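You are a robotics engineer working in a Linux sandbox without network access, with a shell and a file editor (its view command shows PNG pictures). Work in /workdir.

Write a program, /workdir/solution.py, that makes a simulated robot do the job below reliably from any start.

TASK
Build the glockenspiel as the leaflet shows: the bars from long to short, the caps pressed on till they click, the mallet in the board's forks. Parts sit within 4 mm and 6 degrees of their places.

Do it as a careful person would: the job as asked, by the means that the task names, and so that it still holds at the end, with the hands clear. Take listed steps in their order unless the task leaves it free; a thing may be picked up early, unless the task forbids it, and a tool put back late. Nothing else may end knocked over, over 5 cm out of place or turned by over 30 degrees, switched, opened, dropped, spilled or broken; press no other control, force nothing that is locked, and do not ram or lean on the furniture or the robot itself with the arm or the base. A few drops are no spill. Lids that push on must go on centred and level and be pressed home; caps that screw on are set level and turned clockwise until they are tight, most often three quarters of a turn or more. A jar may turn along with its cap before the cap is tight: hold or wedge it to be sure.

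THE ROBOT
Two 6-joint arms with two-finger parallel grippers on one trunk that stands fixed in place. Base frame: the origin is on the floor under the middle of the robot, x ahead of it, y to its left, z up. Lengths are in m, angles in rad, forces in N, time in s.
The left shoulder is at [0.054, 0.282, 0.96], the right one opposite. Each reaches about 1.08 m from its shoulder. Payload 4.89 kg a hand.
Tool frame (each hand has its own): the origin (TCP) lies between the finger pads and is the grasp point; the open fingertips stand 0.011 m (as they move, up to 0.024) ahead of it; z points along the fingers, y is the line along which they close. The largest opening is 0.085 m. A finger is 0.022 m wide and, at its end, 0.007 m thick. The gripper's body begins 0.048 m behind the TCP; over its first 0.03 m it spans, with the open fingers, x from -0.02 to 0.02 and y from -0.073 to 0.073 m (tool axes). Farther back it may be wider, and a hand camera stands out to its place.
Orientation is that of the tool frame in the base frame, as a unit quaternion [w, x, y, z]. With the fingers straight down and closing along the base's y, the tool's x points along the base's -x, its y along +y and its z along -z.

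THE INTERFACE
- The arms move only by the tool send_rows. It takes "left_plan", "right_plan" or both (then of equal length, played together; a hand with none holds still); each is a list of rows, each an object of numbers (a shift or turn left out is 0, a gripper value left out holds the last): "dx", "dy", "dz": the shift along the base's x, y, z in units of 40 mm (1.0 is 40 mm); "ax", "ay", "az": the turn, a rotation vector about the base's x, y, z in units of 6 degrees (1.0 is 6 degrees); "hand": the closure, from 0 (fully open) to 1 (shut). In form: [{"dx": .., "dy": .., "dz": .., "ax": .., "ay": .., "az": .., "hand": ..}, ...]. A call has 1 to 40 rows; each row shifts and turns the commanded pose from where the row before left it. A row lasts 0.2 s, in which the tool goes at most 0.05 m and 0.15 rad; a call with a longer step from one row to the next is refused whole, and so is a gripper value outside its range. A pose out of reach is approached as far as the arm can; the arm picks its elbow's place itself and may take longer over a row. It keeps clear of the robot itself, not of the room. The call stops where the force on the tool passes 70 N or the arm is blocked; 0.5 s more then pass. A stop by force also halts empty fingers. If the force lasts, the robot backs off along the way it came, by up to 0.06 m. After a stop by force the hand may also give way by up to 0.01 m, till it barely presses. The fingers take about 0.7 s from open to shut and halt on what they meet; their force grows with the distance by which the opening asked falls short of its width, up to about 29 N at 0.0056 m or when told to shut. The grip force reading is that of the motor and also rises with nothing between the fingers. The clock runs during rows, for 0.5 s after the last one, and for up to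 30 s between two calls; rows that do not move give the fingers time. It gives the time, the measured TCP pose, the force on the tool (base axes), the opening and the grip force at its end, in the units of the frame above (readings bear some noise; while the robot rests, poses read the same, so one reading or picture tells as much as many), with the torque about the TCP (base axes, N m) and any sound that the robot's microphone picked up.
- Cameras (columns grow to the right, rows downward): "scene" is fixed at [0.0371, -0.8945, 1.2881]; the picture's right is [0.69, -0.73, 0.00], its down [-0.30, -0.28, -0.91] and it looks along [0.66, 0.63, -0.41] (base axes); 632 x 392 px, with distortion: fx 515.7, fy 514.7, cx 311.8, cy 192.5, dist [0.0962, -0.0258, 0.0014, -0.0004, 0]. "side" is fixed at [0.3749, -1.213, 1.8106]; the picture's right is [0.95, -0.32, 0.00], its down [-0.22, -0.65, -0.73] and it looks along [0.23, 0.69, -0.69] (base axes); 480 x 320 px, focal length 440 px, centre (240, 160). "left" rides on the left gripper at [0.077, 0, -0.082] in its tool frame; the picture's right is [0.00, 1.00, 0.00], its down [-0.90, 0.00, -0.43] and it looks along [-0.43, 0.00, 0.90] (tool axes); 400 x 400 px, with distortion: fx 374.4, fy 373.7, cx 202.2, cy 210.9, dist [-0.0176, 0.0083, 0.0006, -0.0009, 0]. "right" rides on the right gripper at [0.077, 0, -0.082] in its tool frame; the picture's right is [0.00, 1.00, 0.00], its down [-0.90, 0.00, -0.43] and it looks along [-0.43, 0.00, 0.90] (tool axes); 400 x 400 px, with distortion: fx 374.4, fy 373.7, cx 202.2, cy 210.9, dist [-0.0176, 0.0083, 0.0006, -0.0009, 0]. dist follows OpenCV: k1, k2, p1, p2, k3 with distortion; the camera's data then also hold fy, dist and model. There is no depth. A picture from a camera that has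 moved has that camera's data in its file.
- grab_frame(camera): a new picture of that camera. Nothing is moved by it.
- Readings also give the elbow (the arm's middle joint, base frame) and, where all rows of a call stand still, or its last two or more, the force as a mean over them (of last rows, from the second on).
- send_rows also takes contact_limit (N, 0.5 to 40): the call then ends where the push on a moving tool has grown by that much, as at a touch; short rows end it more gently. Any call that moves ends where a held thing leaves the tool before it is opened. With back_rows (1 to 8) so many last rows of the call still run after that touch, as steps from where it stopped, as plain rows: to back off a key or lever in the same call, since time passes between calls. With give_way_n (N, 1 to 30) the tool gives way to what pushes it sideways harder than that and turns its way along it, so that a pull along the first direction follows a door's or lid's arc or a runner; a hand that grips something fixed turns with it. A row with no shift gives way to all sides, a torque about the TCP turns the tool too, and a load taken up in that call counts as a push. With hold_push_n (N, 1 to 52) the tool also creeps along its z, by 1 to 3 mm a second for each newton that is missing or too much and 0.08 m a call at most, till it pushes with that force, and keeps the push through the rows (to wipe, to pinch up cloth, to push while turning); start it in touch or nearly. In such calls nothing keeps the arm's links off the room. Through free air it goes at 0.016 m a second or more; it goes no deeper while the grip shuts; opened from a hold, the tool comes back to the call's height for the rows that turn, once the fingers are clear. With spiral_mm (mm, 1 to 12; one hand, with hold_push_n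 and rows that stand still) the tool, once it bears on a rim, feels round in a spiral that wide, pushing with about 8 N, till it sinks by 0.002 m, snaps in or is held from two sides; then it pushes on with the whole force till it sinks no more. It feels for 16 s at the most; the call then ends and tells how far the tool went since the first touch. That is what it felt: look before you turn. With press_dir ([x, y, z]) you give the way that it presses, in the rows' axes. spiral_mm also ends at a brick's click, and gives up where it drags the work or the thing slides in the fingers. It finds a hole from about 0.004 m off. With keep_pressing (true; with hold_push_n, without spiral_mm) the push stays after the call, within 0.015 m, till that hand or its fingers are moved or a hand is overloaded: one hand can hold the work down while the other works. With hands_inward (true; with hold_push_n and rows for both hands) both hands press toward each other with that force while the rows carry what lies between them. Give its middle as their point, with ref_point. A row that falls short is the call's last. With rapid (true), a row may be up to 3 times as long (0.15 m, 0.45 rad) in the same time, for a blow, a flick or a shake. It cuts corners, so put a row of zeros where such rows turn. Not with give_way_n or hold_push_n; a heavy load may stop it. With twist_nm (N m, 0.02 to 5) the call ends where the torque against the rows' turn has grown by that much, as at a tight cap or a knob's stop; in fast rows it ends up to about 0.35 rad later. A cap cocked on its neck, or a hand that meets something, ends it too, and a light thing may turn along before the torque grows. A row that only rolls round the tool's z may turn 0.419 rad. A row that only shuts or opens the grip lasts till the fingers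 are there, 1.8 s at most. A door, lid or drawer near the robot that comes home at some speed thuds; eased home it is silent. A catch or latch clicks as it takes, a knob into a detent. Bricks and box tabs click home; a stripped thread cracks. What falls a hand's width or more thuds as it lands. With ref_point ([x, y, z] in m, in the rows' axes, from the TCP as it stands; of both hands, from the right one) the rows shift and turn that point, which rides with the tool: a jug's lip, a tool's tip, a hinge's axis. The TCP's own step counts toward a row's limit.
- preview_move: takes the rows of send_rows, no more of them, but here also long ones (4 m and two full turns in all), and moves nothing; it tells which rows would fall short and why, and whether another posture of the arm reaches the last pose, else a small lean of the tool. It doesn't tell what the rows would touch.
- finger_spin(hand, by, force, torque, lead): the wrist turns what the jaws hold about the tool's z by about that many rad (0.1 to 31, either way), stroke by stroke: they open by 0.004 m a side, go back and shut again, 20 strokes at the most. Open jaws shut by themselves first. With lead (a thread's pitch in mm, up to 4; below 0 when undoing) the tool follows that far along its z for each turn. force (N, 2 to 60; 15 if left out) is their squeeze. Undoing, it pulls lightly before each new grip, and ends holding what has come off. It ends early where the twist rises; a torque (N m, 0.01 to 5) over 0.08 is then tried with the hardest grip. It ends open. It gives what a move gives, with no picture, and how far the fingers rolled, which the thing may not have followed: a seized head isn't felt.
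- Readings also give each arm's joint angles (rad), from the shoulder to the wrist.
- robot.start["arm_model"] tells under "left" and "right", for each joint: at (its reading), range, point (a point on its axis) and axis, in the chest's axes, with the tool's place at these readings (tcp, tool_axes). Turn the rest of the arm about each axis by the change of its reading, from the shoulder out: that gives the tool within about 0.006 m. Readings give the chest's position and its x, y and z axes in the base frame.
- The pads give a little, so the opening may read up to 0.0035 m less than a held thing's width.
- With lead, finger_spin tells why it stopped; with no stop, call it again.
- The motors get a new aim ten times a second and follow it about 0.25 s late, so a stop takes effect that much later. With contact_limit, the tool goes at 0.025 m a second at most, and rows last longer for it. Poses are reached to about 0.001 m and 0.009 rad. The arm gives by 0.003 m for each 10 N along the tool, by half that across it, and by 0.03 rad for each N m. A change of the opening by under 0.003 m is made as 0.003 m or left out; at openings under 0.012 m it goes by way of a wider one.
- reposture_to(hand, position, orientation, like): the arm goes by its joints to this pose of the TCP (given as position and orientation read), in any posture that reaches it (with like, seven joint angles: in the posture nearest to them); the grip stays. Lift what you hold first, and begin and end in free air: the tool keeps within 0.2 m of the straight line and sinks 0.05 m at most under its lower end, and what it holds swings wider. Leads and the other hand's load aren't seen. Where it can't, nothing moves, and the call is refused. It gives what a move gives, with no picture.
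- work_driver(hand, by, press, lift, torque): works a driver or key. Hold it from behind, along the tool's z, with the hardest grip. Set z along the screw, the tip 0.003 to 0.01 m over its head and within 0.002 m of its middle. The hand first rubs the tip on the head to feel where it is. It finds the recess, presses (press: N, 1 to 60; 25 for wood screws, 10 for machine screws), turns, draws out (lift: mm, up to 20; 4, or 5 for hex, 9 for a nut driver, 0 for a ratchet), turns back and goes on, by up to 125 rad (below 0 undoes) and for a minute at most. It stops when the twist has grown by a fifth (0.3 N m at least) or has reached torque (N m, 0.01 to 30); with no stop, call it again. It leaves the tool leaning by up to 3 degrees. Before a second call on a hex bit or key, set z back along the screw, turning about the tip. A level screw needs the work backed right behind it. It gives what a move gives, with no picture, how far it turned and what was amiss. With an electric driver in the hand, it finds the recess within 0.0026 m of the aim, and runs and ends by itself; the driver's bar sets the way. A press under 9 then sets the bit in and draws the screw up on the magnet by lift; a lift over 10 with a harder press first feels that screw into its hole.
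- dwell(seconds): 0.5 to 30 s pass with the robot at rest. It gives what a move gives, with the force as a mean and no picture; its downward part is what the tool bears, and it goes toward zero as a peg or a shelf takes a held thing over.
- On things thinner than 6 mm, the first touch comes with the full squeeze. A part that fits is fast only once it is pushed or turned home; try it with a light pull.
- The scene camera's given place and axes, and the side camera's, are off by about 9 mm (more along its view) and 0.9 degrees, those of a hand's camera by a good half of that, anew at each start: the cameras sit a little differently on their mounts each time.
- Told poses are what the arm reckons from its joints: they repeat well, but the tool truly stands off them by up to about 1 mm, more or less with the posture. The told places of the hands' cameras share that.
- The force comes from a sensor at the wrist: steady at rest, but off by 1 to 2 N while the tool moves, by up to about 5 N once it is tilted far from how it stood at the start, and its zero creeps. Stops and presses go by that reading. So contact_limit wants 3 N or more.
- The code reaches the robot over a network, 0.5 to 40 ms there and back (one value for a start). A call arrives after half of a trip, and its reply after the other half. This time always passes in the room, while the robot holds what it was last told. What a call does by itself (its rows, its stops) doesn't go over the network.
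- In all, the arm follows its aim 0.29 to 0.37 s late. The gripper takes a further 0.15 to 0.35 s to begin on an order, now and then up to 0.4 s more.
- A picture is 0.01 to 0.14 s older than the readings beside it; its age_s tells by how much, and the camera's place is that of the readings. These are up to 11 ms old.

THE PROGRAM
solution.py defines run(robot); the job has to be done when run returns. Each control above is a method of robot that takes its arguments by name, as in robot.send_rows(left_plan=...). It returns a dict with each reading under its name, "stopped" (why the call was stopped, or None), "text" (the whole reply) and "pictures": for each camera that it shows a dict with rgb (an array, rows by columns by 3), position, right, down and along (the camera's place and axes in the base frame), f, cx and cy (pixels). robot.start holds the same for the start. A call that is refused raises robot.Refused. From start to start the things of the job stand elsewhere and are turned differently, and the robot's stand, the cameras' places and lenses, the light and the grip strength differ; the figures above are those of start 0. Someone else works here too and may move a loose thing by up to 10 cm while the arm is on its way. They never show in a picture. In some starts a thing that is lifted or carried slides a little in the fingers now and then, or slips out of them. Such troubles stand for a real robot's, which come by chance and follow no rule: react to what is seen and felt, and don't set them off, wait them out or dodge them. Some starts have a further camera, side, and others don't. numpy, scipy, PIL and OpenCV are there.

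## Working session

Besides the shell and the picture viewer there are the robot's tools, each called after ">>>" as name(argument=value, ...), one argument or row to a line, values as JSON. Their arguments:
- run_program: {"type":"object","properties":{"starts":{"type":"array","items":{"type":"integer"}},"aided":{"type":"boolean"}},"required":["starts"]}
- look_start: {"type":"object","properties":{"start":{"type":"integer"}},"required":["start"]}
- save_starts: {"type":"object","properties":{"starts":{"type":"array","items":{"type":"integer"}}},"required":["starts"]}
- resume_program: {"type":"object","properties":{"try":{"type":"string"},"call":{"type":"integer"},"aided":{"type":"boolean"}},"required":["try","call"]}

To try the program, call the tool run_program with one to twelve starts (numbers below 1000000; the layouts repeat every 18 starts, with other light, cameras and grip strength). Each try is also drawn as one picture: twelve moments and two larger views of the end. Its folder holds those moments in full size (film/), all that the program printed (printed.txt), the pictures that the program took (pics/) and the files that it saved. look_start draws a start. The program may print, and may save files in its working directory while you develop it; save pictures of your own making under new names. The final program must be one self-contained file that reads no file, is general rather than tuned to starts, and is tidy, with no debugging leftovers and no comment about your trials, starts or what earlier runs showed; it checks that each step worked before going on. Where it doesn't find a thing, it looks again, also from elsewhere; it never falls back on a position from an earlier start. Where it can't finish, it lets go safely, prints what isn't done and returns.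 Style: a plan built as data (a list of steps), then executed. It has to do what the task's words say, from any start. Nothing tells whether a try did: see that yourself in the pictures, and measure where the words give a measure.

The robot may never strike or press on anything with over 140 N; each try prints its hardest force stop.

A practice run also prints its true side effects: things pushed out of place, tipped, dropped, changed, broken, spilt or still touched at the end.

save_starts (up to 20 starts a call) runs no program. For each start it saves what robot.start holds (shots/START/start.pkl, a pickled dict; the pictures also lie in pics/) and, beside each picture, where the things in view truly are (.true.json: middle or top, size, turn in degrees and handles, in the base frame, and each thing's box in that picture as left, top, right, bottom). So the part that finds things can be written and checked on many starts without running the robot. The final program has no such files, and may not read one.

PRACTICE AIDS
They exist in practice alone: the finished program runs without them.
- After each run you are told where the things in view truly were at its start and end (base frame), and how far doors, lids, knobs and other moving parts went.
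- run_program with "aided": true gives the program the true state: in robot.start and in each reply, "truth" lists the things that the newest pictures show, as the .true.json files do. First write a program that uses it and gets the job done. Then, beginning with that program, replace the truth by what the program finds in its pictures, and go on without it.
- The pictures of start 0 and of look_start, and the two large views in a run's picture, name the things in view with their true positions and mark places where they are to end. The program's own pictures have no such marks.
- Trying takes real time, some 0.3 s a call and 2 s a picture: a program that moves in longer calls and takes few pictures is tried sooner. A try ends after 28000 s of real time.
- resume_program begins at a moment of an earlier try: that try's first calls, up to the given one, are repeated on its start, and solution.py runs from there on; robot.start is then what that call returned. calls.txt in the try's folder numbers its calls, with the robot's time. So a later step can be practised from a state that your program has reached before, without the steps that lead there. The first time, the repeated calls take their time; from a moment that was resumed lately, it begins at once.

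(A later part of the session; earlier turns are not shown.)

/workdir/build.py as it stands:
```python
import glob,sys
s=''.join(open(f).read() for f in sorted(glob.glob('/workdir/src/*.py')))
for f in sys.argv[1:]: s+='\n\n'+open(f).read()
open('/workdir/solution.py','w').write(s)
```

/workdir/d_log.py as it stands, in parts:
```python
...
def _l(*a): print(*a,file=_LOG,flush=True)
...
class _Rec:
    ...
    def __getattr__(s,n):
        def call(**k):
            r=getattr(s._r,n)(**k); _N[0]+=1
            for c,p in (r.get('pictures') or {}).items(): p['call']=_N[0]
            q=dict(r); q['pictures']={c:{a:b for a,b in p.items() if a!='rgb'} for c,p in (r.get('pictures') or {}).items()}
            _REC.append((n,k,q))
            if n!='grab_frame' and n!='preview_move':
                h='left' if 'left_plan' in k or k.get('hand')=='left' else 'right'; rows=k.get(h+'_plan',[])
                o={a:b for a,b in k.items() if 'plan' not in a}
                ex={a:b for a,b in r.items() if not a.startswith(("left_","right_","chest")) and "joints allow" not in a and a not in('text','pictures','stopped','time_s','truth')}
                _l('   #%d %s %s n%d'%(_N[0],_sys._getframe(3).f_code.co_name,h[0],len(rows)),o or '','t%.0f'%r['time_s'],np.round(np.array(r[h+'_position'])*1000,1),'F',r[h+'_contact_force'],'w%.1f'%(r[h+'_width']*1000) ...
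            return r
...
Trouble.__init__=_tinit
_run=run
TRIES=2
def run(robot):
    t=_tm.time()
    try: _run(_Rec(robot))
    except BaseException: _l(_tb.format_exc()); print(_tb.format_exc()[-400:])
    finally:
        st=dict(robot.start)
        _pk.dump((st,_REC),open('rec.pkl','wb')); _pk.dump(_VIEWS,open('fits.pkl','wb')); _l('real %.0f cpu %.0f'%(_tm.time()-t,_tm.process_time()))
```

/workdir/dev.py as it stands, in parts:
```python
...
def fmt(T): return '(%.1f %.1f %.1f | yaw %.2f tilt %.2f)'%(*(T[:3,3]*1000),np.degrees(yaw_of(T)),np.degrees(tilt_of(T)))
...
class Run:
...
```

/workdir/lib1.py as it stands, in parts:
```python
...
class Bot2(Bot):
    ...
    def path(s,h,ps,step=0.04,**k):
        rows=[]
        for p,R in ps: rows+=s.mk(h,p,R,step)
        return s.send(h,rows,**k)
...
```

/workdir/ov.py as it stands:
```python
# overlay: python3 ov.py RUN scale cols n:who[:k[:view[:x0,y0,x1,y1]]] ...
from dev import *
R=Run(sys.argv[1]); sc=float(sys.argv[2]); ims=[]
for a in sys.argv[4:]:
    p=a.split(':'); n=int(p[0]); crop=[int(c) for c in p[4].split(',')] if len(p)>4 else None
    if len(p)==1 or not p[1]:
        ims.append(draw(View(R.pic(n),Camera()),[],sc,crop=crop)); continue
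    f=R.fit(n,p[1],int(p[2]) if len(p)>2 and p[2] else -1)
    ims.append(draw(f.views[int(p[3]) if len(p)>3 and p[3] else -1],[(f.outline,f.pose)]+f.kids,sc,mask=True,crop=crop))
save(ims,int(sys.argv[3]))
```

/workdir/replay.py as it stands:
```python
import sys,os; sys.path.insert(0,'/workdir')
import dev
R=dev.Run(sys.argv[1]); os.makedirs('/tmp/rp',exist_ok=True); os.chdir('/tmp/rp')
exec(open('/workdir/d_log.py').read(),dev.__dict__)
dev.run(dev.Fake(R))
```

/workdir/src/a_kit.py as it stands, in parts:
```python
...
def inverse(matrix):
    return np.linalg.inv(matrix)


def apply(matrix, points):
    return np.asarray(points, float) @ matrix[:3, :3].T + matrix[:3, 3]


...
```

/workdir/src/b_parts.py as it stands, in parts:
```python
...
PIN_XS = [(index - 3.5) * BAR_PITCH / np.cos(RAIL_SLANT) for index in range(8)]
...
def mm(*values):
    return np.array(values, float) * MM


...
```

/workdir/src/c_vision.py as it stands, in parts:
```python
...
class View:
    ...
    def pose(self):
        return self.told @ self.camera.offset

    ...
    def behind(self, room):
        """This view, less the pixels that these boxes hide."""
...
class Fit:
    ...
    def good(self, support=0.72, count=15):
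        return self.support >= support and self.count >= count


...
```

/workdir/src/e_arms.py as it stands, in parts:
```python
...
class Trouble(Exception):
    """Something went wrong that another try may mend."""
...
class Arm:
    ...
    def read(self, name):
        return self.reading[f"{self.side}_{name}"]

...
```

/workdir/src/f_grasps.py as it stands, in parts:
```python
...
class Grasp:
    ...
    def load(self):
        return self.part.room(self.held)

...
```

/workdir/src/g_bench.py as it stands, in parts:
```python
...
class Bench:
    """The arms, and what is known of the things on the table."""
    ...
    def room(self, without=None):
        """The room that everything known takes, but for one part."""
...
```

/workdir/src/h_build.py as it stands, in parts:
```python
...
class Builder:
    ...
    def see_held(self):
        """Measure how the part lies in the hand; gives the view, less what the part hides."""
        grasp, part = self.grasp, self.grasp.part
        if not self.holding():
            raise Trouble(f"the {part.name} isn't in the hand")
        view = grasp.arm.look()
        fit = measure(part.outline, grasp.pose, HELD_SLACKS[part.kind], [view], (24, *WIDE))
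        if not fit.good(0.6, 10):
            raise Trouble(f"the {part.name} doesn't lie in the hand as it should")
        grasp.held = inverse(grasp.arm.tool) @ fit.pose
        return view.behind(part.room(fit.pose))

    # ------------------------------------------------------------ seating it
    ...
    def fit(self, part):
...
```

>>> run_program(
  starts=[18],
)

```text
start 18: the program ran to its end; ended at 479 s after 314 calls; force stops 0; side effects: none; picture: runs/013_start18/film.png
truly, at the start (base frame, m): glockenspiel board middle [0.827, -0.09, 0.735], turned -93.0 degrees; red felted rail middle [0.769, -0.329, 0.739], turned -178.0 degrees; green felted rail middle [0.881, -0.572, 0.736], turned -76.0 degrees; red bar middle [0.717, 0.245, 0.734], turned -98.0 degrees; orange bar middle [0.97, 0.206, 0.734], turned -90.0 degrees; yellow bar middle [0.701, 0.136, 0.734], turned -98.0 degrees; green bar middle [0.97, 0.316, 0.734], turned -90.0 degrees; teal bar middle [0.97, 0.151, 0.734], turned -90.0 degrees; blue bar middle [0.725, 0.299, 0.734], turned -98.0 degrees; purple bar middle [0.97, 0.261, 0.734], turned -90.0 degrees; pink bar middle [0.709, 0.19, 0.734], turned -98.0 degrees; mallet middle [0.662, -0.013, 0.741], turned -96.0 degrees; pin cap middle [0.677, -0.386, 0.726], turned -179.0 degrees; pin cap middle [0.758, -0.42, 0.726], turned -43.0 degrees; pin cap middle [0.813, -0.366, 0.726], turned -170.0 degrees; pin cap middle [0.723, -0.387, 0.726], turned 35.0 degrees
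truly, at the end (base frame, m): glockenspiel board middle [0.827, -0.09, 0.735], turned -93.0 degrees; red felted rail middle [0.882, -0.093, 0.748], turned -97.0 degrees; green felted rail middle [0.807, -0.088, 0.745], turned 90.0 degrees; red bar middle [0.851, 0.021, 0.753], turned -93.0 degrees; orange bar middle [0.849, -0.009, 0.753], turned -94.0 degrees; yellow bar middle [0.846, -0.041, 0.753], turned -94.0 degrees; green bar middle [0.844, -0.073, 0.753], turned -94.0 degrees; teal bar middle [0.843, -0.105, 0.753], turned -94.0 degrees; blue bar middle [0.841, -0.138, 0.753], turned -93.0 degrees; purple bar middle [0.839, -0.17, 0.753], turned -94.0 degrees; pink bar middle [0.837, -0.202, 0.753], turned -93.0 degrees; mallet middle [0.662, -0.013, 0.741], turned -96.0 degrees; pin cap middle [0.677, -0.386, 0.726], turned -179.0 degrees; pin cap middle [0.758, -0.42, 0.726], turned -43.0 degrees; pin cap middle [0.813, -0.366, 0.726], turned -170.0 degrees; pin cap middle [0.723, -0.387, 0.726], turned 35.0 degrees
Trying to fit the cap 1: the cap 1 doesn't lie in the hand as it should.
Trying to fit the cap 1: the cap 1 isn't in the hand.
Not done: fit the cap 1; press cap 1 home; fit the cap 2; press cap 2 home; fit the cap 3; press cap 3 home; fit the cap 4; press cap 4 home; fit the cap 5; press cap 5 home; fit the cap 6; press cap 6 home; fit the cap 7; press cap 7 home; fit the cap 8; press cap 8 home; fit the mallet
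```

```bash
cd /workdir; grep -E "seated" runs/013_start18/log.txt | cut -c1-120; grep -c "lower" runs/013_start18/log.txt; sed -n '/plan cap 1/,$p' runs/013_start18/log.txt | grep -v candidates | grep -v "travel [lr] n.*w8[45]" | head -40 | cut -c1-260
```

```text
  seated red rail [86] (-0.38 0.00 -1.67|-0.18 0.51 0.09) sup 0.95 n249
  seated green rail [106] (-0.51 0.23 -1.84|-0.15 0.58 -0.06) sup 0.98 n252
  seated red bar [125] (-0.27 -0.44 0.06|-0.03 0.03 0.67) sup 0.95 n178
  seated orange bar [146] (-0.74 -0.48 0.86|-0.05 0.48 0.18) sup 0.98 n176
  seated yellow bar [167] (-1.12 0.71 0.28|0.01 0.07 -0.29) sup 0.99 n176
  seated green bar [184] (-0.76 0.45 -0.42|-0.04 -0.13 -0.21) sup 0.90 n157
  seated teal bar [201] (-0.52 -0.30 -0.32|0.05 -0.07 0.41) sup 0.98 n163
  seated blue bar [219] (0.10 -0.50 -0.82|0.02 -0.20 0.05) sup 0.97 n156
  seated purple bar [243] (-0.25 -0.17 -0.65|-0.13 -0.23 -0.50) sup 0.98 n151
  seated pink bar [265] (-0.35 0.01 -0.97|0.04 -0.37 -0.04) sup 0.97 n142
10
plan cap 1 (637.3 -264.0 718.6|y0.0 t0.0) left lean 10 cant -0 x -2 open 29 turns 315 75 0.2s
   #267 travel l n23  t402 [ 633.9 -261.6  807.1] F [-0.8, -0.3, 0.6] w28.8   
  fit confirm cap 1 [268] (637.0 -265.8 718.6|y-45.0 t0.0) d (0.97 -1.48 0.02|0.00 0.00 -0.00) sup 1.00 n30
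   #269 pick l n1  t403 [ 636.  -264.1  777.1] F [-0.2, -0.8, 0.3] w28.8   
   #270 pick l n1 {'contact_limit': 5.0} t405 [ 635.  -264.1  747.6] F [-1.5, 0.1, 0.6] w28.8   
   #271 pick l n1  t406 [ 635.2 -263.   747.6] F [-1.1, -0.5, 0.5] w13.0   
  fit see_held cap 1 [272] (636.5 -266.1 718.6|y-45.0 t0.1) d (-0.11 -0.59 -0.02|0.09 -0.07 0.00) sup 0.71 n10
   #273 travel l n4  t408 [ 635.2 -263.4  809.4] F [-0.6, 0.2, -0.3] w13.0   
   #274 travel l n18  t412 [890.9  22.  835. ] F [-0.4, -0.6, 0.1] w13.0   
  fit see_held cap 1 [275] (893.3 20.3 806.0|y-18.0 t0.1) d (-0.21 0.43 0.04|-0.09 -0.10 -0.00) sup 0.75 n9
TROUBLE #275 the cap 1 doesn't lie in the hand as it should
   #276 travel l n18  t417 [ 636.2 -262.6  771.8] F [-0.7, -0.3, 0.7] w13.0   
   #277 put_back l n1 {'contact_limit': 5.0} t418 [ 636.2 -262.5  747.3] F [-1.8, 0.4, 3.5] w13.0   
   #278 release l n1  t420 [ 636.4 -262.5  746.2] F [-0.7, -0.2, 0.3] w20.2   
   #279 release l n4  t421 [ 636.3 -262.8  796.1] F [-0.8, -0.5, -0.3] w20.2   
   #280 travel l n1  t422 [ 636.3 -262.7  806.2] F [-0.9, -0.1, -0.4] w20.2   
  track 11 [298, 283, 285, 296] (826.3 -88.8 720.2|y-93.2 t0.1) d (-0.02 1.09 1.57|-0.05 0.06 -0.01) sup 0.81
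plan cap 1 (638.4 -263.9 718.7|y0.0 t0.0) left lean 10 cant -0 x -2 open 29 turns 315 75 0.2s
   #307 travel l n15  t467 [ 637.9 -263.4  806.4] F [-1.0, 0.3, 0.2] w29.2   
  fit confirm cap 1 [308] (637.7 -265.4 718.6|y-45.0 t0.0) d (0.58 -1.60 -0.03|0.00 -0.00 -0.00) sup 1.00 n30
   #309 pick l n1  t468 [ 635.8 -264.   777.2] F [-0.5, -0.3, -0.2] w29.2   
   #310 pick l n1 {'contact_limit': 5.0} t470 [ 636.  -263.2  746.9] F [-0.6, 0.2, 0.3] w29.2   
   #311 pick l n1  t472 [ 636.  -263.2  746.9] F [-0.7, 0.1, 0.1] w0.0   
TROUBLE #311 the cap 1 isn't in the hand
   #312 travel l n3  t473 [ 635.9 -262.7  806.4] F [-1.1, 0.5, -0.1] w0.0   
real 389 cpu 65
```

```bash
cd /workdir && python3 ov.py 013 1.6 4 268:confirm 272:see_held 275:see_held 308:confirm && ls runs/013_start18/film | tr '\n' ' '; python3 - <<'EOF'
import pickle
s,r=pickle.load(open('/workdir/runs/013_start18/rec.pkl','rb'))
for n in (271,310,311): print(n,r[n-1][2]['text'][:700].replace('\n',' | '),'\n')
EOF
```

```text
00_0s.png 01_23s.png 02_43s.png 03_67s.png 04_118s.png 05_150s.png 06_186s.png 07_232s.png 08_271s.png 09_341s.png 10_405s.png 11_479s.png 271 time_s: 406.3 | left_position: [0.6352, -0.263, 0.7476] | left_orientation: [0.082, 0.38, 0.92, -0.036] | left_contact_force: [-1.1, -0.5, 0.5] | left_mean force: [-1.14, -0.44, 0.53] | left_ft_torque: [0.1, -0.14, 0.02] | left_width: 0.013 | left_gripper_force: 33.2 | left_joint angles: [0.716, 1.143, 0.0, 0.871, 2.192, 1.555, -0.068] | left_elbow: [0.347, 0.1608, 1.1359] | right_position: [0.432, -0.4955, 1.1303] | right_orientation: [0.0, 0.101, 0.995, -0.002] | right_contact_force: [-0.7, 0.3, -0.8] | right_mean force: [-0.46, 0.08, -0.55] | right_ft_torque: [-0.04, -0.09, -0.01] | right_width: 0.0853 | right_gripper_force: 0.1 | right_joint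 angles: [-0.559, -0.326, 0.0, 1.873, 1.546, 1.574, -0.356] | right_elbow: [-0.052, 

310 time_s: 470.2 | left_position: [0.636, -0.2632, 0.7469] | left_orientation: [0.081, 0.383, 0.92, -0.035] | left_contact_force: [-0.6, 0.2, 0.3] | left_ft_torque: [-0.02, -0.08, 0.0] | left_width: 0.0292 | left_gripper_force: 0.1 | left_joint angles: [0.716, 1.147, 0.0, 0.864, 2.187, 1.553, -0.073] | left_elbow: [0.3479, 0.161, 1.135] | right_position: [0.4324, -0.4967, 1.1291] | right_orientation: [0.0, 0.103, 0.995, -0.001] | right_contact_force: [-1.0, -0.1, -0.3] | right_ft_torque: [0.0, -0.15, -0.01] | right_width: 0.0853 | right_gripper_force: 0.0 | right_joint angles: [-0.562, -0.326, 0.0, 1.876, 1.55, 1.571, -0.356] | right_elbow: [-0.0521, -0.3411, 1.3631] | left joints allow a turn about the tool's z of: [2.967, -3. 

311 time_s: 471.5 | left_position: [0.636, -0.2632, 0.7469] | left_orientation: [0.081, 0.383, 0.92, -0.035] | left_contact_force: [-0.7, 0.1, 0.1] | left_mean force: [-0.61, 0.08, 0.16] | left_ft_torque: [-0.02, -0.1, 0.01] | left_width: 0.0 | left_gripper_force: 24.7 | left_joint angles: [0.716, 1.148, 0.0, 0.862, 2.187, 1.553, -0.072] | left_elbow: [0.3481, 0.1609, 1.1338] | right_position: [0.4323, -0.4967, 1.1291] | right_orientation: [0.0, 0.103, 0.995, -0.001] | right_contact_force: [-1.3, 0.2, -0.5] | right_mean force: [-1.12, 0.2, -0.4] | right_ft_torque: [-0.04, -0.19, -0.01] | right_width: 0.0853 | right_gripper_force: 0.1 | right_joint angles: [-0.562, -0.326, 0.0, 1.876, 1.55, 1.571, -0.356] | right_elbow: [-0.0521, - 
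```

View /workdir/v/a.png

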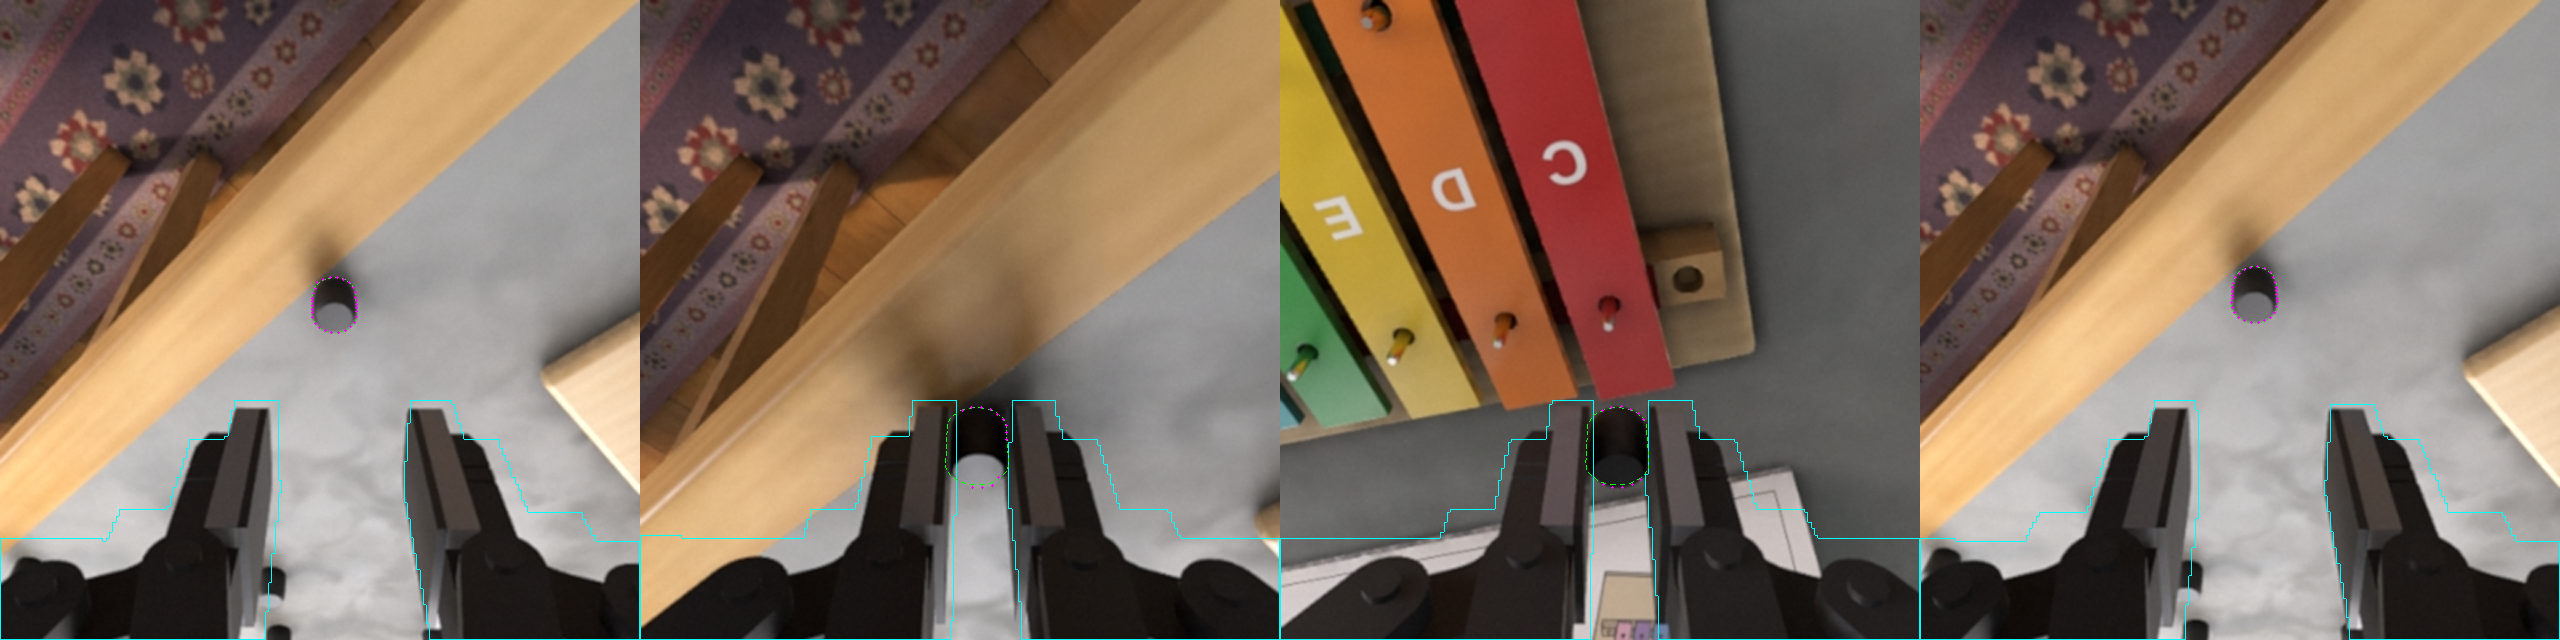

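```bash
cd /workdir && python3 - <<'EOF'
import cv2,numpy as np
ims=[cv2.imread('runs/013_start18/film/%s.png'%n) for n in ('10_405s','11_479s')]
print(ims[0].shape); cv2.imwrite('v/a.png',np.hstack(ims))
EOF
```

```text
(400, 640, 3)
```

View /workdir/v/a.png

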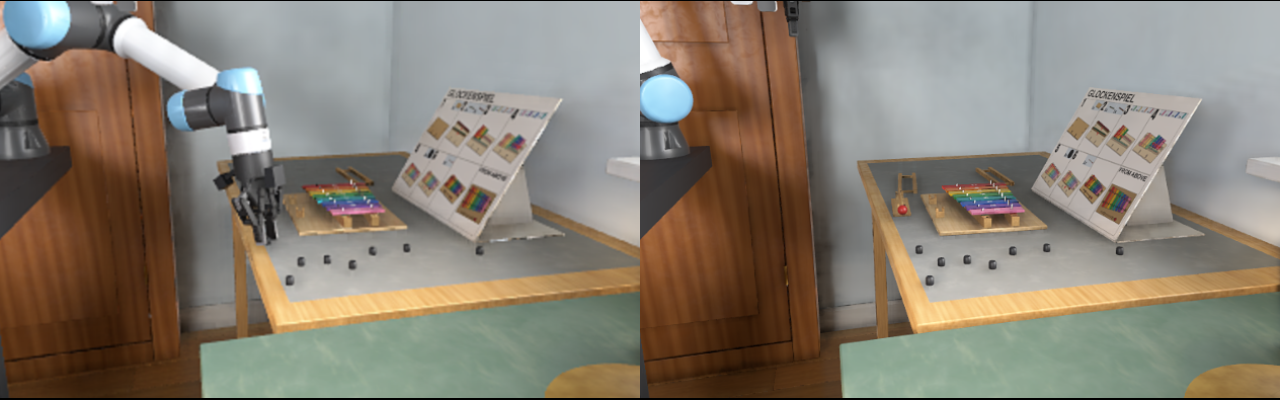

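```bash
cd /workdir && python3 - <<'EOF'
s=open('d_log.py').read()
s=s.replace("_run=run\nTRIES=2\n",'''_STATES={}; _co=carry_out
def carry_out(step,builder):
    b=builder.bench
    _STATES[step.words]=dict(n=_N[0],parts=[(p.pose,p.fitted,p.clicked) for p in [b.board]+b.parts],arms=[(a.camera.offset,a.camera.gains,a.table,a.base,a.mount) for a in b.arms],leaflet=b.leaflet,busy=b.arms.index(b.busy) if b.busy else None)
    _l('STEP',step.words,'after #%d'%_N[0]); return _co(step,builder)
_run=run
''')
s=s.replace("_pk.dump(_VIEWS,open('fits.pkl','wb'));","_pk.dump(_VIEWS,open('fits.pkl','wb')); _pk.dump(_STATES,open('states.pkl','wb'));")
s=s.replace("if 'hold_push_n' in k and _N[0]<0 else ''","if 'hold_push_n' in k and 'VERB' in globals() else ''")
open('d_log.py','w').write(s)
open('mkresume.py','w').write('''import sys,pickle,glob,os
d=glob.glob('/workdir/runs/%s*'%sys.argv[1])[0]; S=pickle.load(open(d+'/states.pkl','rb'))[sys.argv[2]]; st,rec=pickle.load(open(d+'/rec.pkl','rb'))
st=dict(st); st['pictures']={c:{k:v for k,v in p.items() if k!='rgb'} for c,p in st['pictures'].items()}
last=[r for n,k,r in rec[:S['n']] if n!='grab_frame'][-1]
open('/workdir/d_resume.py','w').write("""
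_S,_ST,_LAST=_pk.loads(%r)
_mp=make_plan; _bi=Bench.__init__
def _binit(b,robot):
    robot.start=_ST; _bi(b,robot)
    for p,v in zip([b.board]+b.parts,_S['parts']): p.pose,p.fitted,p.clicked=v
    for a,v in zip(b.arms,_S['arms']): a.camera.offset,a.camera.gains,a.table,a.base,a.mount=v; a.reading=_LAST
    b.leaflet=_S['leaflet']; b.busy=None if _S['busy'] is None else b.arms[_S['busy']]
Bench.__init__=_binit
def make_plan(*a):
    P=_mp(*a); W=[s.words for s in P]; k=W.index(%r); return P[k:k+%d]
"""%(pickle.dumps((S,st,last)),sys.argv[2],int(sys.argv[3]) if len(sys.argv)>3 else 99))
os.system('cd /workdir && python3 build.py d_log.py d_resume.py'); print(os.path.basename(d),'call',S['n'])
''')
EOF
python3 replay.py 013 | tail -1; cp /tmp/rp/states.pkl runs/013_start18/
python3 - <<'EOF'
def sub(f,a,b):
    s=open('/workdir/src/'+f).read(); assert a in s,(f,a); open('/workdir/src/'+f,'w').write(s.replace(a,b,1))
sub('h_build.py','''        if not fit.good(0.6, 10):
            raise Trouble(f"the {part.name} doesn't lie in the hand as it should")
        grasp.held = inverse(grasp.arm.tool) @ fit.pose
        return view.behind(part.room(fit.pose))
''','''        if fit.good(0.6, 6):
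            grasp.held = inverse(grasp.arm.tool) @ fit.pose
        elif part.kind != "cap":  # a cap may not show against a dark ground; its pin is felt for anyway
            raise Trouble(f"the {part.name} doesn't lie in the hand as it should")
        return view.behind(part.room(grasp.pose))
''')
EOF
echo "VERB=1" >> d_log.py; python3 mkresume.py 013 "fit the cap 1" 6
```

```text
013_start18 call 265
```

>>> resume_program(
  try="013_start18",
  call=265,
)

```text
start 18: the program ran to its end; ended at 612 s after 112 calls; force stops 0; side effects: none; picture: runs/014_start18/film.png
truly, at the start (base frame, m): glockenspiel board middle [0.827, -0.09, 0.735], turned -93.0 degrees; red felted rail middle [0.769, -0.329, 0.739], turned -178.0 degrees; green felted rail middle [0.881, -0.572, 0.736], turned -76.0 degrees; red bar middle [0.717, 0.245, 0.734], turned -98.0 degrees; orange bar middle [0.97, 0.206, 0.734], turned -90.0 degrees; yellow bar middle [0.701, 0.136, 0.734], turned -98.0 degrees; green bar middle [0.97, 0.316, 0.734], turned -90.0 degrees; teal bar middle [0.97, 0.151, 0.734], turned -90.0 degrees; blue bar middle [0.725, 0.299, 0.734], turned -98.0 degrees; purple bar middle [0.97, 0.261, 0.734], turned -90.0 degrees; pink bar middle [0.709, 0.19, 0.734], turned -98.0 degrees; mallet middle [0.662, -0.013, 0.741], turned -96.0 degrees; pin cap middle [0.677, -0.386, 0.726], turned -179.0 degrees; pin cap middle [0.758, -0.42, 0.726], turned -43.0 degrees; pin cap middle [0.813, -0.366, 0.726], turned -170.0 degrees; pin cap middle [0.723, -0.387, 0.726], turned 35.0 degrees
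truly, at the end (base frame, m): glockenspiel board middle [0.826, -0.093, 0.735], turned -93.0 degrees; red felted rail middle [0.881, -0.096, 0.748], turned -97.0 degrees; green felted rail middle [0.806, -0.091, 0.745], turned 90.0 degrees; red bar middle [0.851, 0.019, 0.753], turned -93.0 degrees; orange bar middle [0.849, -0.013, 0.753], turned -94.0 degrees; yellow bar middle [0.847, -0.045, 0.753], turned -94.0 degrees; green bar middle [0.846, -0.076, 0.753], turned -94.0 degrees; teal bar middle [0.844, -0.108, 0.753], turned -94.0 degrees; blue bar middle [0.841, -0.14, 0.753], turned -94.0 degrees; purple bar middle [0.839, -0.172, 0.753], turned -94.0 degrees; pink bar middle [0.837, -0.204, 0.753], turned -94.0 degrees; mallet middle [0.662, -0.013, 0.741], turned -96.0 degrees; pin cap middle [0.677, -0.386, 0.726], turned -179.0 degrees; pin cap middle [0.758, -0.42, 0.726], turned -43.0 degrees; pin cap middle [0.89, -0.016, 0.763], turned -124.0 degrees; pin cap middle [0.723, -0.387, 0.726], turned 35.0 degrees
Trying to fit the cap 2: the cap 2 isn't in the hand.
```

```bash
cd /workdir && grep -v candidates runs/014_start18/log.txt | grep -E "STEP|lower|push|press|seated|see_held|TROUBLE|plan|confirm" | cut -c1-420 | sed 's/TEXT time_s[^.]*\.[^.]*\.[^ ]* [^ ]* [^ ]* \.\.//' | head -60
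```

```text
STEP fit the cap 1 after #0
plan cap 1 (637.3 -264.0 718.6|y0.0 t0.0) left lean 10 cant -0 x -2 open 29 turns 315 75 0.3s
  fit confirm cap 1 [3] (636.6 -265.7 718.6|y-45.0 t0.0) d (0.69 -1.64 0.01|0.00 0.00 0.00) sup 1.00 n30
  fit see_held cap 1 [7] (636.3 -265.6 718.6|y-45.0 t0.1) d (-0.26 -0.18 -0.00|0.04 -0.05 0.00) sup 0.40 n4
  fit see_held cap 1 [10] (893.0 19.8 807.2|y-18.4 t0.3) d (0.02 -0.24 0.02|0.05 -0.13 0.00) sup 0.70 n7
  fit see_held cap 1 [14] (894.8 17.6 776.9|y-18.4 t0.4) d (0.23 0.08 0.04|-0.02 -0.10 -0.00) sup 0.64 n7
   #15 lower l n1 {'contact_limit': 5.0} t419 [892.8  19.1 785.3] F [-0.5, 0.4, 0.1] w12.2 stopped in row 1 (left hand): the force on the tool changed by as much as was asked; the c {'stopped in row 1 (left hand)': "the force on the tool changed by as much as was asked; the commanded pose now lies on the row's line, as far along as the tool got"} 
   #16 lower l n8 {'hold_push_n': 50.0, 'press_dir': [0, 0, -1], 'spiral_mm': 4} t436 [890.5  17.  784.8] F [0.2, 0.4, 8.9] w12.2  {'the left tool went since the first touch': [-0.0021, -0.002, -0.0004]}  st touch: [-0.0021, -0.002, -0.0004]|chest position: [-0.0003, -0.0001, 0.9599]|chest axes: [[1.0, 0.0, 0.0002], [0.0, 1.0, 0.0], [-0.0002, 0.0, 1.
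  fit see_held cap 1 [17] (893.8 15.4 756.1|y-17.7 t0.2) d (1.23 -0.06 0.06|0.01 -0.17 0.00) sup 1.00 n10
  fit see_held cap 1 [20] (892.7 17.8 804.4|y-18.2 t0.1) d (-0.59 -0.13 0.02|0.03 -0.19 0.00) sup 0.90 n9
  fit see_held cap 1 [23] (892.8 15.6 776.9|y-18.3 t0.3) d (-0.13 -0.10 0.05|0.01 -0.20 0.00) sup 1.00 n11
   #24 lower l n1 {'contact_limit': 5.0} t444 [890.6  17.4 785.4] F [-0.9, 0.0, 1.5] w12.2 stopped in row 1 (left hand): the force on the tool changed by as much as was asked; the c {'stopped in row 1 (left hand)': "the force on the tool changed by as much as was asked; the commanded pose now lies on the row's line, as far along as the tool got"} 
   #25 lower l n8 {'hold_push_n': 50.0, 'press_dir': [0, 0, -1], 'spiral_mm': 4} t462 [890.3  17.1 784.8] F [3.5, -4.1, 7.9] w12.2  {'the left tool went since the first touch': [-0.0006, -0.0003, -0.0004]}  : [-0.0006, -0.0003, -0.0004]|chest position: [-0.0002, -0.0002, 0.9599]|chest axes: [[1.0, 0.0, 0.0002], [0.0, 1.0, 0.0001], [-0.0002, -0.0001, 
  fit see_held cap 1 [26] (893.0 15.3 756.2|y-18.2 t1.0) d (0.07 0.01 0.03|-0.00 -0.10 -0.00) sup 0.80 n8
  seated cap 1 [29] (0.58 0.29 0.03|0.15 0.02 -0.02) sup 1.00 n30
STEP press cap 1 home after #29
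   #31 press l n1 {'contact_limit': 5.0} t470 [891.8  16.5 794.7] F [-0.4, -0.4, 1.4] w0.0 stopped in row 1 (left hand): the force on the tool changed by as much as was asked; the c {'stopped in row 1 (left hand)': "the force on the tool changed by as much as was asked; the commanded pose now lies on the row's line, as far along as the tool got"} 
   #32 press l n8 {'hold_push_n': 50.0, 'press_dir': [0, 0, -1]} t472 [892.3  16.3 792.4] F [-9.9, 4.3, 49.3] w0.0  {'heard': 'snap'}   of: [2.793, -3.142]|chest position: [-0.0017, 0.0002, 0.96]|chest axes: [[1.0, 0.0, 0.0017], [0.0, 1.0, -0.0001], [-0.0017, 0.0001, 1.0]]|heard: snap
   #33 press l n4  t474 [890.9  16.7 812. ] F [-0.6, -0.2, -0.6] w0.0   
STEP fit the cap 2 after #33
plan cap 2 (877.9 -365.3 718.7|y0.0 t0.0) right lean 10 cant -0 x -2 open 29 turns 0 135 0.2s
  fit confirm cap 2 [36] (877.6 -365.6 719.6|y-0.0 t0.0) d (-0.36 -0.30 -0.01|0.00 -0.00 -0.00) sup 1.00 n30
TROUBLE #39 the cap 2 isn't in the hand
plan cap 2 (812.4 -365.2 718.7|y0.0 t0.0) right lean 10 cant -0 x -2 open 29 turns 0 135 0.2s
  fit confirm cap 2 [68] (812.0 -365.6 719.6|y-0.0 t0.0) d (-0.32 -0.36 -0.02|-0.00 -0.00 -0.00) sup 1.00 n30
  fit see_held cap 2 [72] (811.9 -365.8 719.7|y0.0 t0.1) d (-0.10 -0.20 0.04|0.03 -0.12 0.00) sup 0.82 n9
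  fit see_held cap 2 [75] (888.9 -14.3 806.1|y42.0 t0.4) d (0.18 0.11 0.03|-0.00 -0.15 -0.00) sup 0.83 n10
  fit see_held cap 2 [79] (889.7 -15.6 778.0|y41.6 t0.5) d (0.04 -0.23 0.04|0.04 -0.12 0.00) sup 0.82 n9
   #80 lower r n1 {'contact_limit': 5.0} t550 [887.8 -17.7 786.1] F [-0.3, 0.3, 0.4] w13.0 stopped in row 1 (right hand): the force on the tool changed by as much as was asked; the  {'stopped in row 1 (right hand)': "the force on the tool changed by as much as was asked; the commanded pose now lies on the row's line, as far along as the tool got"} 
   #81 lower r n8 {'hold_push_n': 50.0, 'press_dir': [0, 0, -1], 'spiral_mm': 4} t560 [887.  -20.1 781.7] F [-3.8, 1.0, 2.6] w12.2 stopped in row 8 (right hand): it sank and bears again, or is held from two sides; the com {'the right tool went since the first touch': [-0.0008, -0.0024, -0.0042], 'heard': 'snap', 'stopped in row 8 (right hand)': 'it sank and bears again, or is held from two sides; the commanded pose i
  fit see_held cap 2 [82] (891.1 -15.5 753.7|y41.9 t2.4) d (2.54 0.09 0.04|-0.02 0.12 -0.00) sup 0.50 n5
  seated cap 2 [85] (0.62 -0.39 -0.01|0.10 0.07 -0.00) sup 1.00 n30
STEP press cap 2 home after #85
   #87 press r n1 {'contact_limit': 5.0} t567 [890.1 -16.7 793.9] F [-0.7, 0.3, -0.1] w0.0 stopped in row 1 (right hand): the force on the tool changed by as much as was asked; the  {'stopped in row 1 (right hand)': "the force on the tool changed by as much as was asked; the commanded pose now lies on the row's line, as far along as the tool got"} 
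   #88 press r n8 {'hold_push_n': 50.0, 'press_dir': [0, 0, -1]} t569 [890.3 -16.4 793. ] F [-7.9, -3.9, 50.4] w0.0    ut the tool's z of: [3.142, -2.793]|chest position: [-0.0014, 0.0, 0.96]|chest axes: [[1.0, 0.0, 0.0016], [0.0, 1.0, 0.0001], [-0.0016, -0.0001, 1.0]]
   #89 press r n4  t571 [888.4 -16.7 811.8] F [-0.5, 0.0, -0.9] w0.0   
STEP fit the cap 3 after #89
plan cap 3 (849.1 -410.8 718.7|y0.0 t0.0) right lean 10 cant -0 x -2 open 29 turns 345 165 0.3s
  fit confirm cap 3 [91] (848.7 -411.3 719.6|y-15.0 t0.0) d (-0.23 -0.55 -0.01|0.00 -0.00 -0.00) sup 1.00 n30
  fit see_held cap 3 [95] (848.6 -411.5 719.7|y-15.0 t0.1) d (-0.04 -0.23 0.04|0.05 -0.12 0.00) sup 0.75 n9
  fit see_held cap 3 [98] (881.2 -55.3 805.8|y71.3 t0.5) d (-7.95 1.79 -0.17|-0.40 -0.32 -0.00) sup 0.30 n6
  fit see_held cap 3 [100] (885.9 -48.9 777.7|y71.7 t0.3) d (-1.87 -0.14 -0.02|0.03 -0.09 -0.00) sup 0.42 n5
   #101 lower r n1 {'contact_limit': 5.0} t589 [885.4 -49.4 794.4] F [-1.2, 0.4, 1.3] w13.0 stopped in row 1 (right hand): the force on the tool changed by as much as was asked; the  {'stopped in row 1 (right hand)': "the force on the tool changed by as much as was asked; the commanded pose now lies on the row's line, as far along as the tool got"} 
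   #102 lower r n8 {'hold_push_n': 50.0, 'press_dir': [0, 0, -1], 'spiral_mm': 4} t594 [885.2 -50.9 782. ] F [-3.7, -1.5, 4.4] w12.2 stopped in row 8 (right hand): it sank and bears again, or is held from two sides; the com {'the right tool went since the first touch': [-0.0003, -0.0017, -0.0123], 'stopped in row 8 (right hand)': 'it sank and bears again, or is held from two sides; the commanded pose is now the measu
  fit see_held cap 3 [103] (887.0 -45.0 754.2|y71.7 t0.6) d (3.23 -0.02 0.06|0.01 0.14 -0.00) sup 0.60 n6
  seated cap 3 [106] (-0.12 -0.03 1.05|0.09 -0.19 -0.01) sup 1.00 n30
STEP press cap 3 home after #106
   #108 press r n1 {'contact_limit': 5.0} t602 [886.5 -46.6 794.9] F [-0.9, 0.0, 1.4] w0.0 stopped in row 1 (right hand): the force on the tool changed by as much as was asked; the  {'stopped in row 1 (right hand)': "the force on the tool changed by as much as was asked; the commanded pose now lies on the row's line, as far along as the tool got"} 
   #109 press r n8 {'hold_push_n': 50.0, 'press_dir': [0, 0, -1]} t605 [886.5 -46.3 792.9] F [-12.3, -4.8, 50.3] w0.0  {'heard': 'snap'}  l's z of: [3.142, -2.793]|chest position: [-0.0015, 0.0001, 0.9599]|chest axes: [[1.0, 0.0, 0.0018], [0.0, 1.0, 0.0], [-0.0018, 0.0, 1.0]]|heard: snap
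   #110 press r n4  t606 [886.5 -46.5 813.7] F [-0.5, 0.3, -1.1] w0.0   
STEP clear the hands after #110
```

```bash
cd /workdir; C=150,230,260,330; python3 ov.py 014 4 4 7:see_held:::$C 10:see_held:::$C 14:see_held:::$C 23:see_held:::$C 95:see_held:::$C 98:see_held:::$C 100:see_held:::$C 103:see_held:::$C
```

```text
(no output)
```

View /workdir/v/a.png

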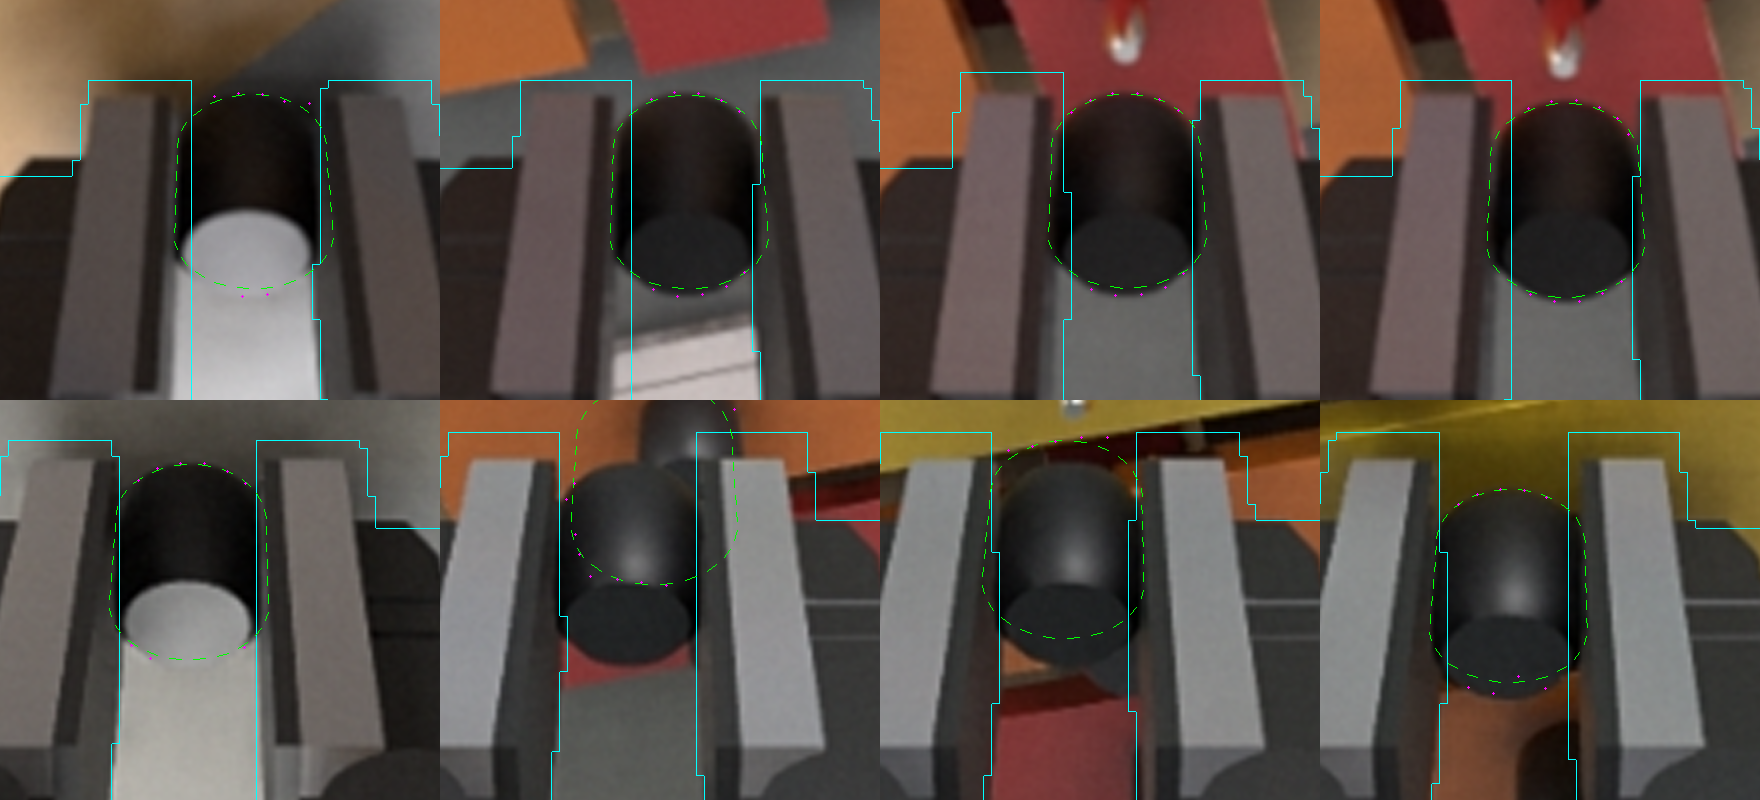

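```bash
cd /workdir && cat > t24.py <<'EOF'
from dev import *
R=Run('014')
def T(n):
    while R.rec[n-1][0]=='grab_frame': n-=1
    k,r=R.rec[n-1][1:]; h='left' if 'left_plan' in k else 'right'
    return pose(r[h+'_position'],Rotation.from_quat(np.roll(r[h+'_orientation'],-1)).as_rotvec())
for d in R.fits:
    if d['who']=='track' and d['n'] in (10,14,20,23,29,75,79,85,98,100,106):
        i=0 if d['n']<40 else 1 if d['n']<90 else 2
        print(d['n'],'board',fmt(d['pose']),'pin',np.round(apply(d['kids'][0][1],mm(PIN_XS[i],0,0))[:2]*1e3,1),'cap',np.round(d['kids'][-1][1][:2,3]*1e3,1) if len(d['kids'])==11+i else '')
for g,ns in((7,(14,15,23,24)),(72,(79,80)),(95,(100,101,102))):
    held=inverse(T(g))@[d for d in R.fits if d['n']==g][0]['pose']
    print([(n,np.round((T(n)@held)[:3,3]*1e3,1).tolist()) for n in ns])
EOF
python3 t24.py; grep -A8 "fit see_held cap 3 .98" runs/014_start18/log.txt | grep -v "lower" | cut -c1-120
```

```text
10 board (826.5 -90.6 718.4 | yaw -93.25 tilt 0.09) pin [894.3  17.7] cap 
14 board (826.4 -90.6 718.6 | yaw -93.23 tilt 0.12) pin [894.   17.8] cap 
20 board (825.3 -91.9 718.5 | yaw -93.23 tilt 0.08) pin [892.8  16. ] cap 
23 board (825.1 -92.0 718.9 | yaw -93.19 tilt 0.08) pin [892.5  15.9] cap 
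29 board (825.4 -92.6 718.9 | yaw -93.28 tilt 0.08) pin [892.8  15.3] cap [893.7  15.1]
75 board (825.5 -91.1 719.5 | yaw -93.39 tilt 0.04) pin [889.5 -15.4] cap 
79 board (825.6 -91.1 719.4 | yaw -93.34 tilt 0.06) pin [889.5 -15.5] cap 
85 board (825.3 -92.2 719.4 | yaw -93.48 tilt 0.05) pin [889.2 -16.5] cap [889.5 -16.6]
98 board (825.8 -91.7 719.3 | yaw -93.43 tilt 0.03) pin [886.2 -47.2] cap 
100 board (825.7 -91.6 719.2 | yaw -93.42 tilt 0.06) pin [885.9 -47.1] cap 
106 board (825.6 -91.2 719.3 | yaw -93.35 tilt 0.02) pin [885.9 -46.6] cap [886.3 -46.5]
[(14, [894.3, 17.8, 776.8]), (15, [894.4, 17.9, 756.5]), (23, [891.9, 16.2, 776.7]), (24, [892.1, 16.4, 756.6])]
[(79, [889.5, -15.7, 778.0]), (80, [889.5, -15.9, 757.8])]
[(100, [886.3, -47.1, 777.7]), (101, [886.1, -46.9, 766.5]), (102, [886.0, -48.1, 754.1])]
  fit see_held cap 3 [98] (881.2 -55.3 805.8|y71.3 t0.5) d (-7.95 1.79 -0.17|-0.40 -0.32 -0.00) sup 0.30 n6
  track 13 [98] (825.8 -91.7 719.3|y-93.4 t0.0) d (-0.60 0.44 -0.38|-0.02 -0.03 0.05) sup 0.82
   #99 settle r n2  t586 [885.6 -49.6 805.6] F [-0.9, 0.2, -0.1] w13.0   
  fit see_held cap 3 [100] (885.9 -48.9 777.7|y71.7 t0.3) d (-1.87 -0.14 -0.02|0.03 -0.09 -0.00) sup 0.42 n5
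  track 13 [98, 100] (825.7 -91.6 719.2|y-93.4 t0.1) d (-0.04 -0.07 -0.42|-0.06 -0.02 0.01) sup 0.84
  fit see_held cap 3 [103] (887.0 -45.0 754.2|y71.7 t0.6) d (3.23 -0.02 0.06|0.01 0.14 -0.00) sup 0.60 n6
   #104 release r n1  t596 [885.1 -50.8 782.1] F [-0.8, 0.3, -0.4] w20.2   
```

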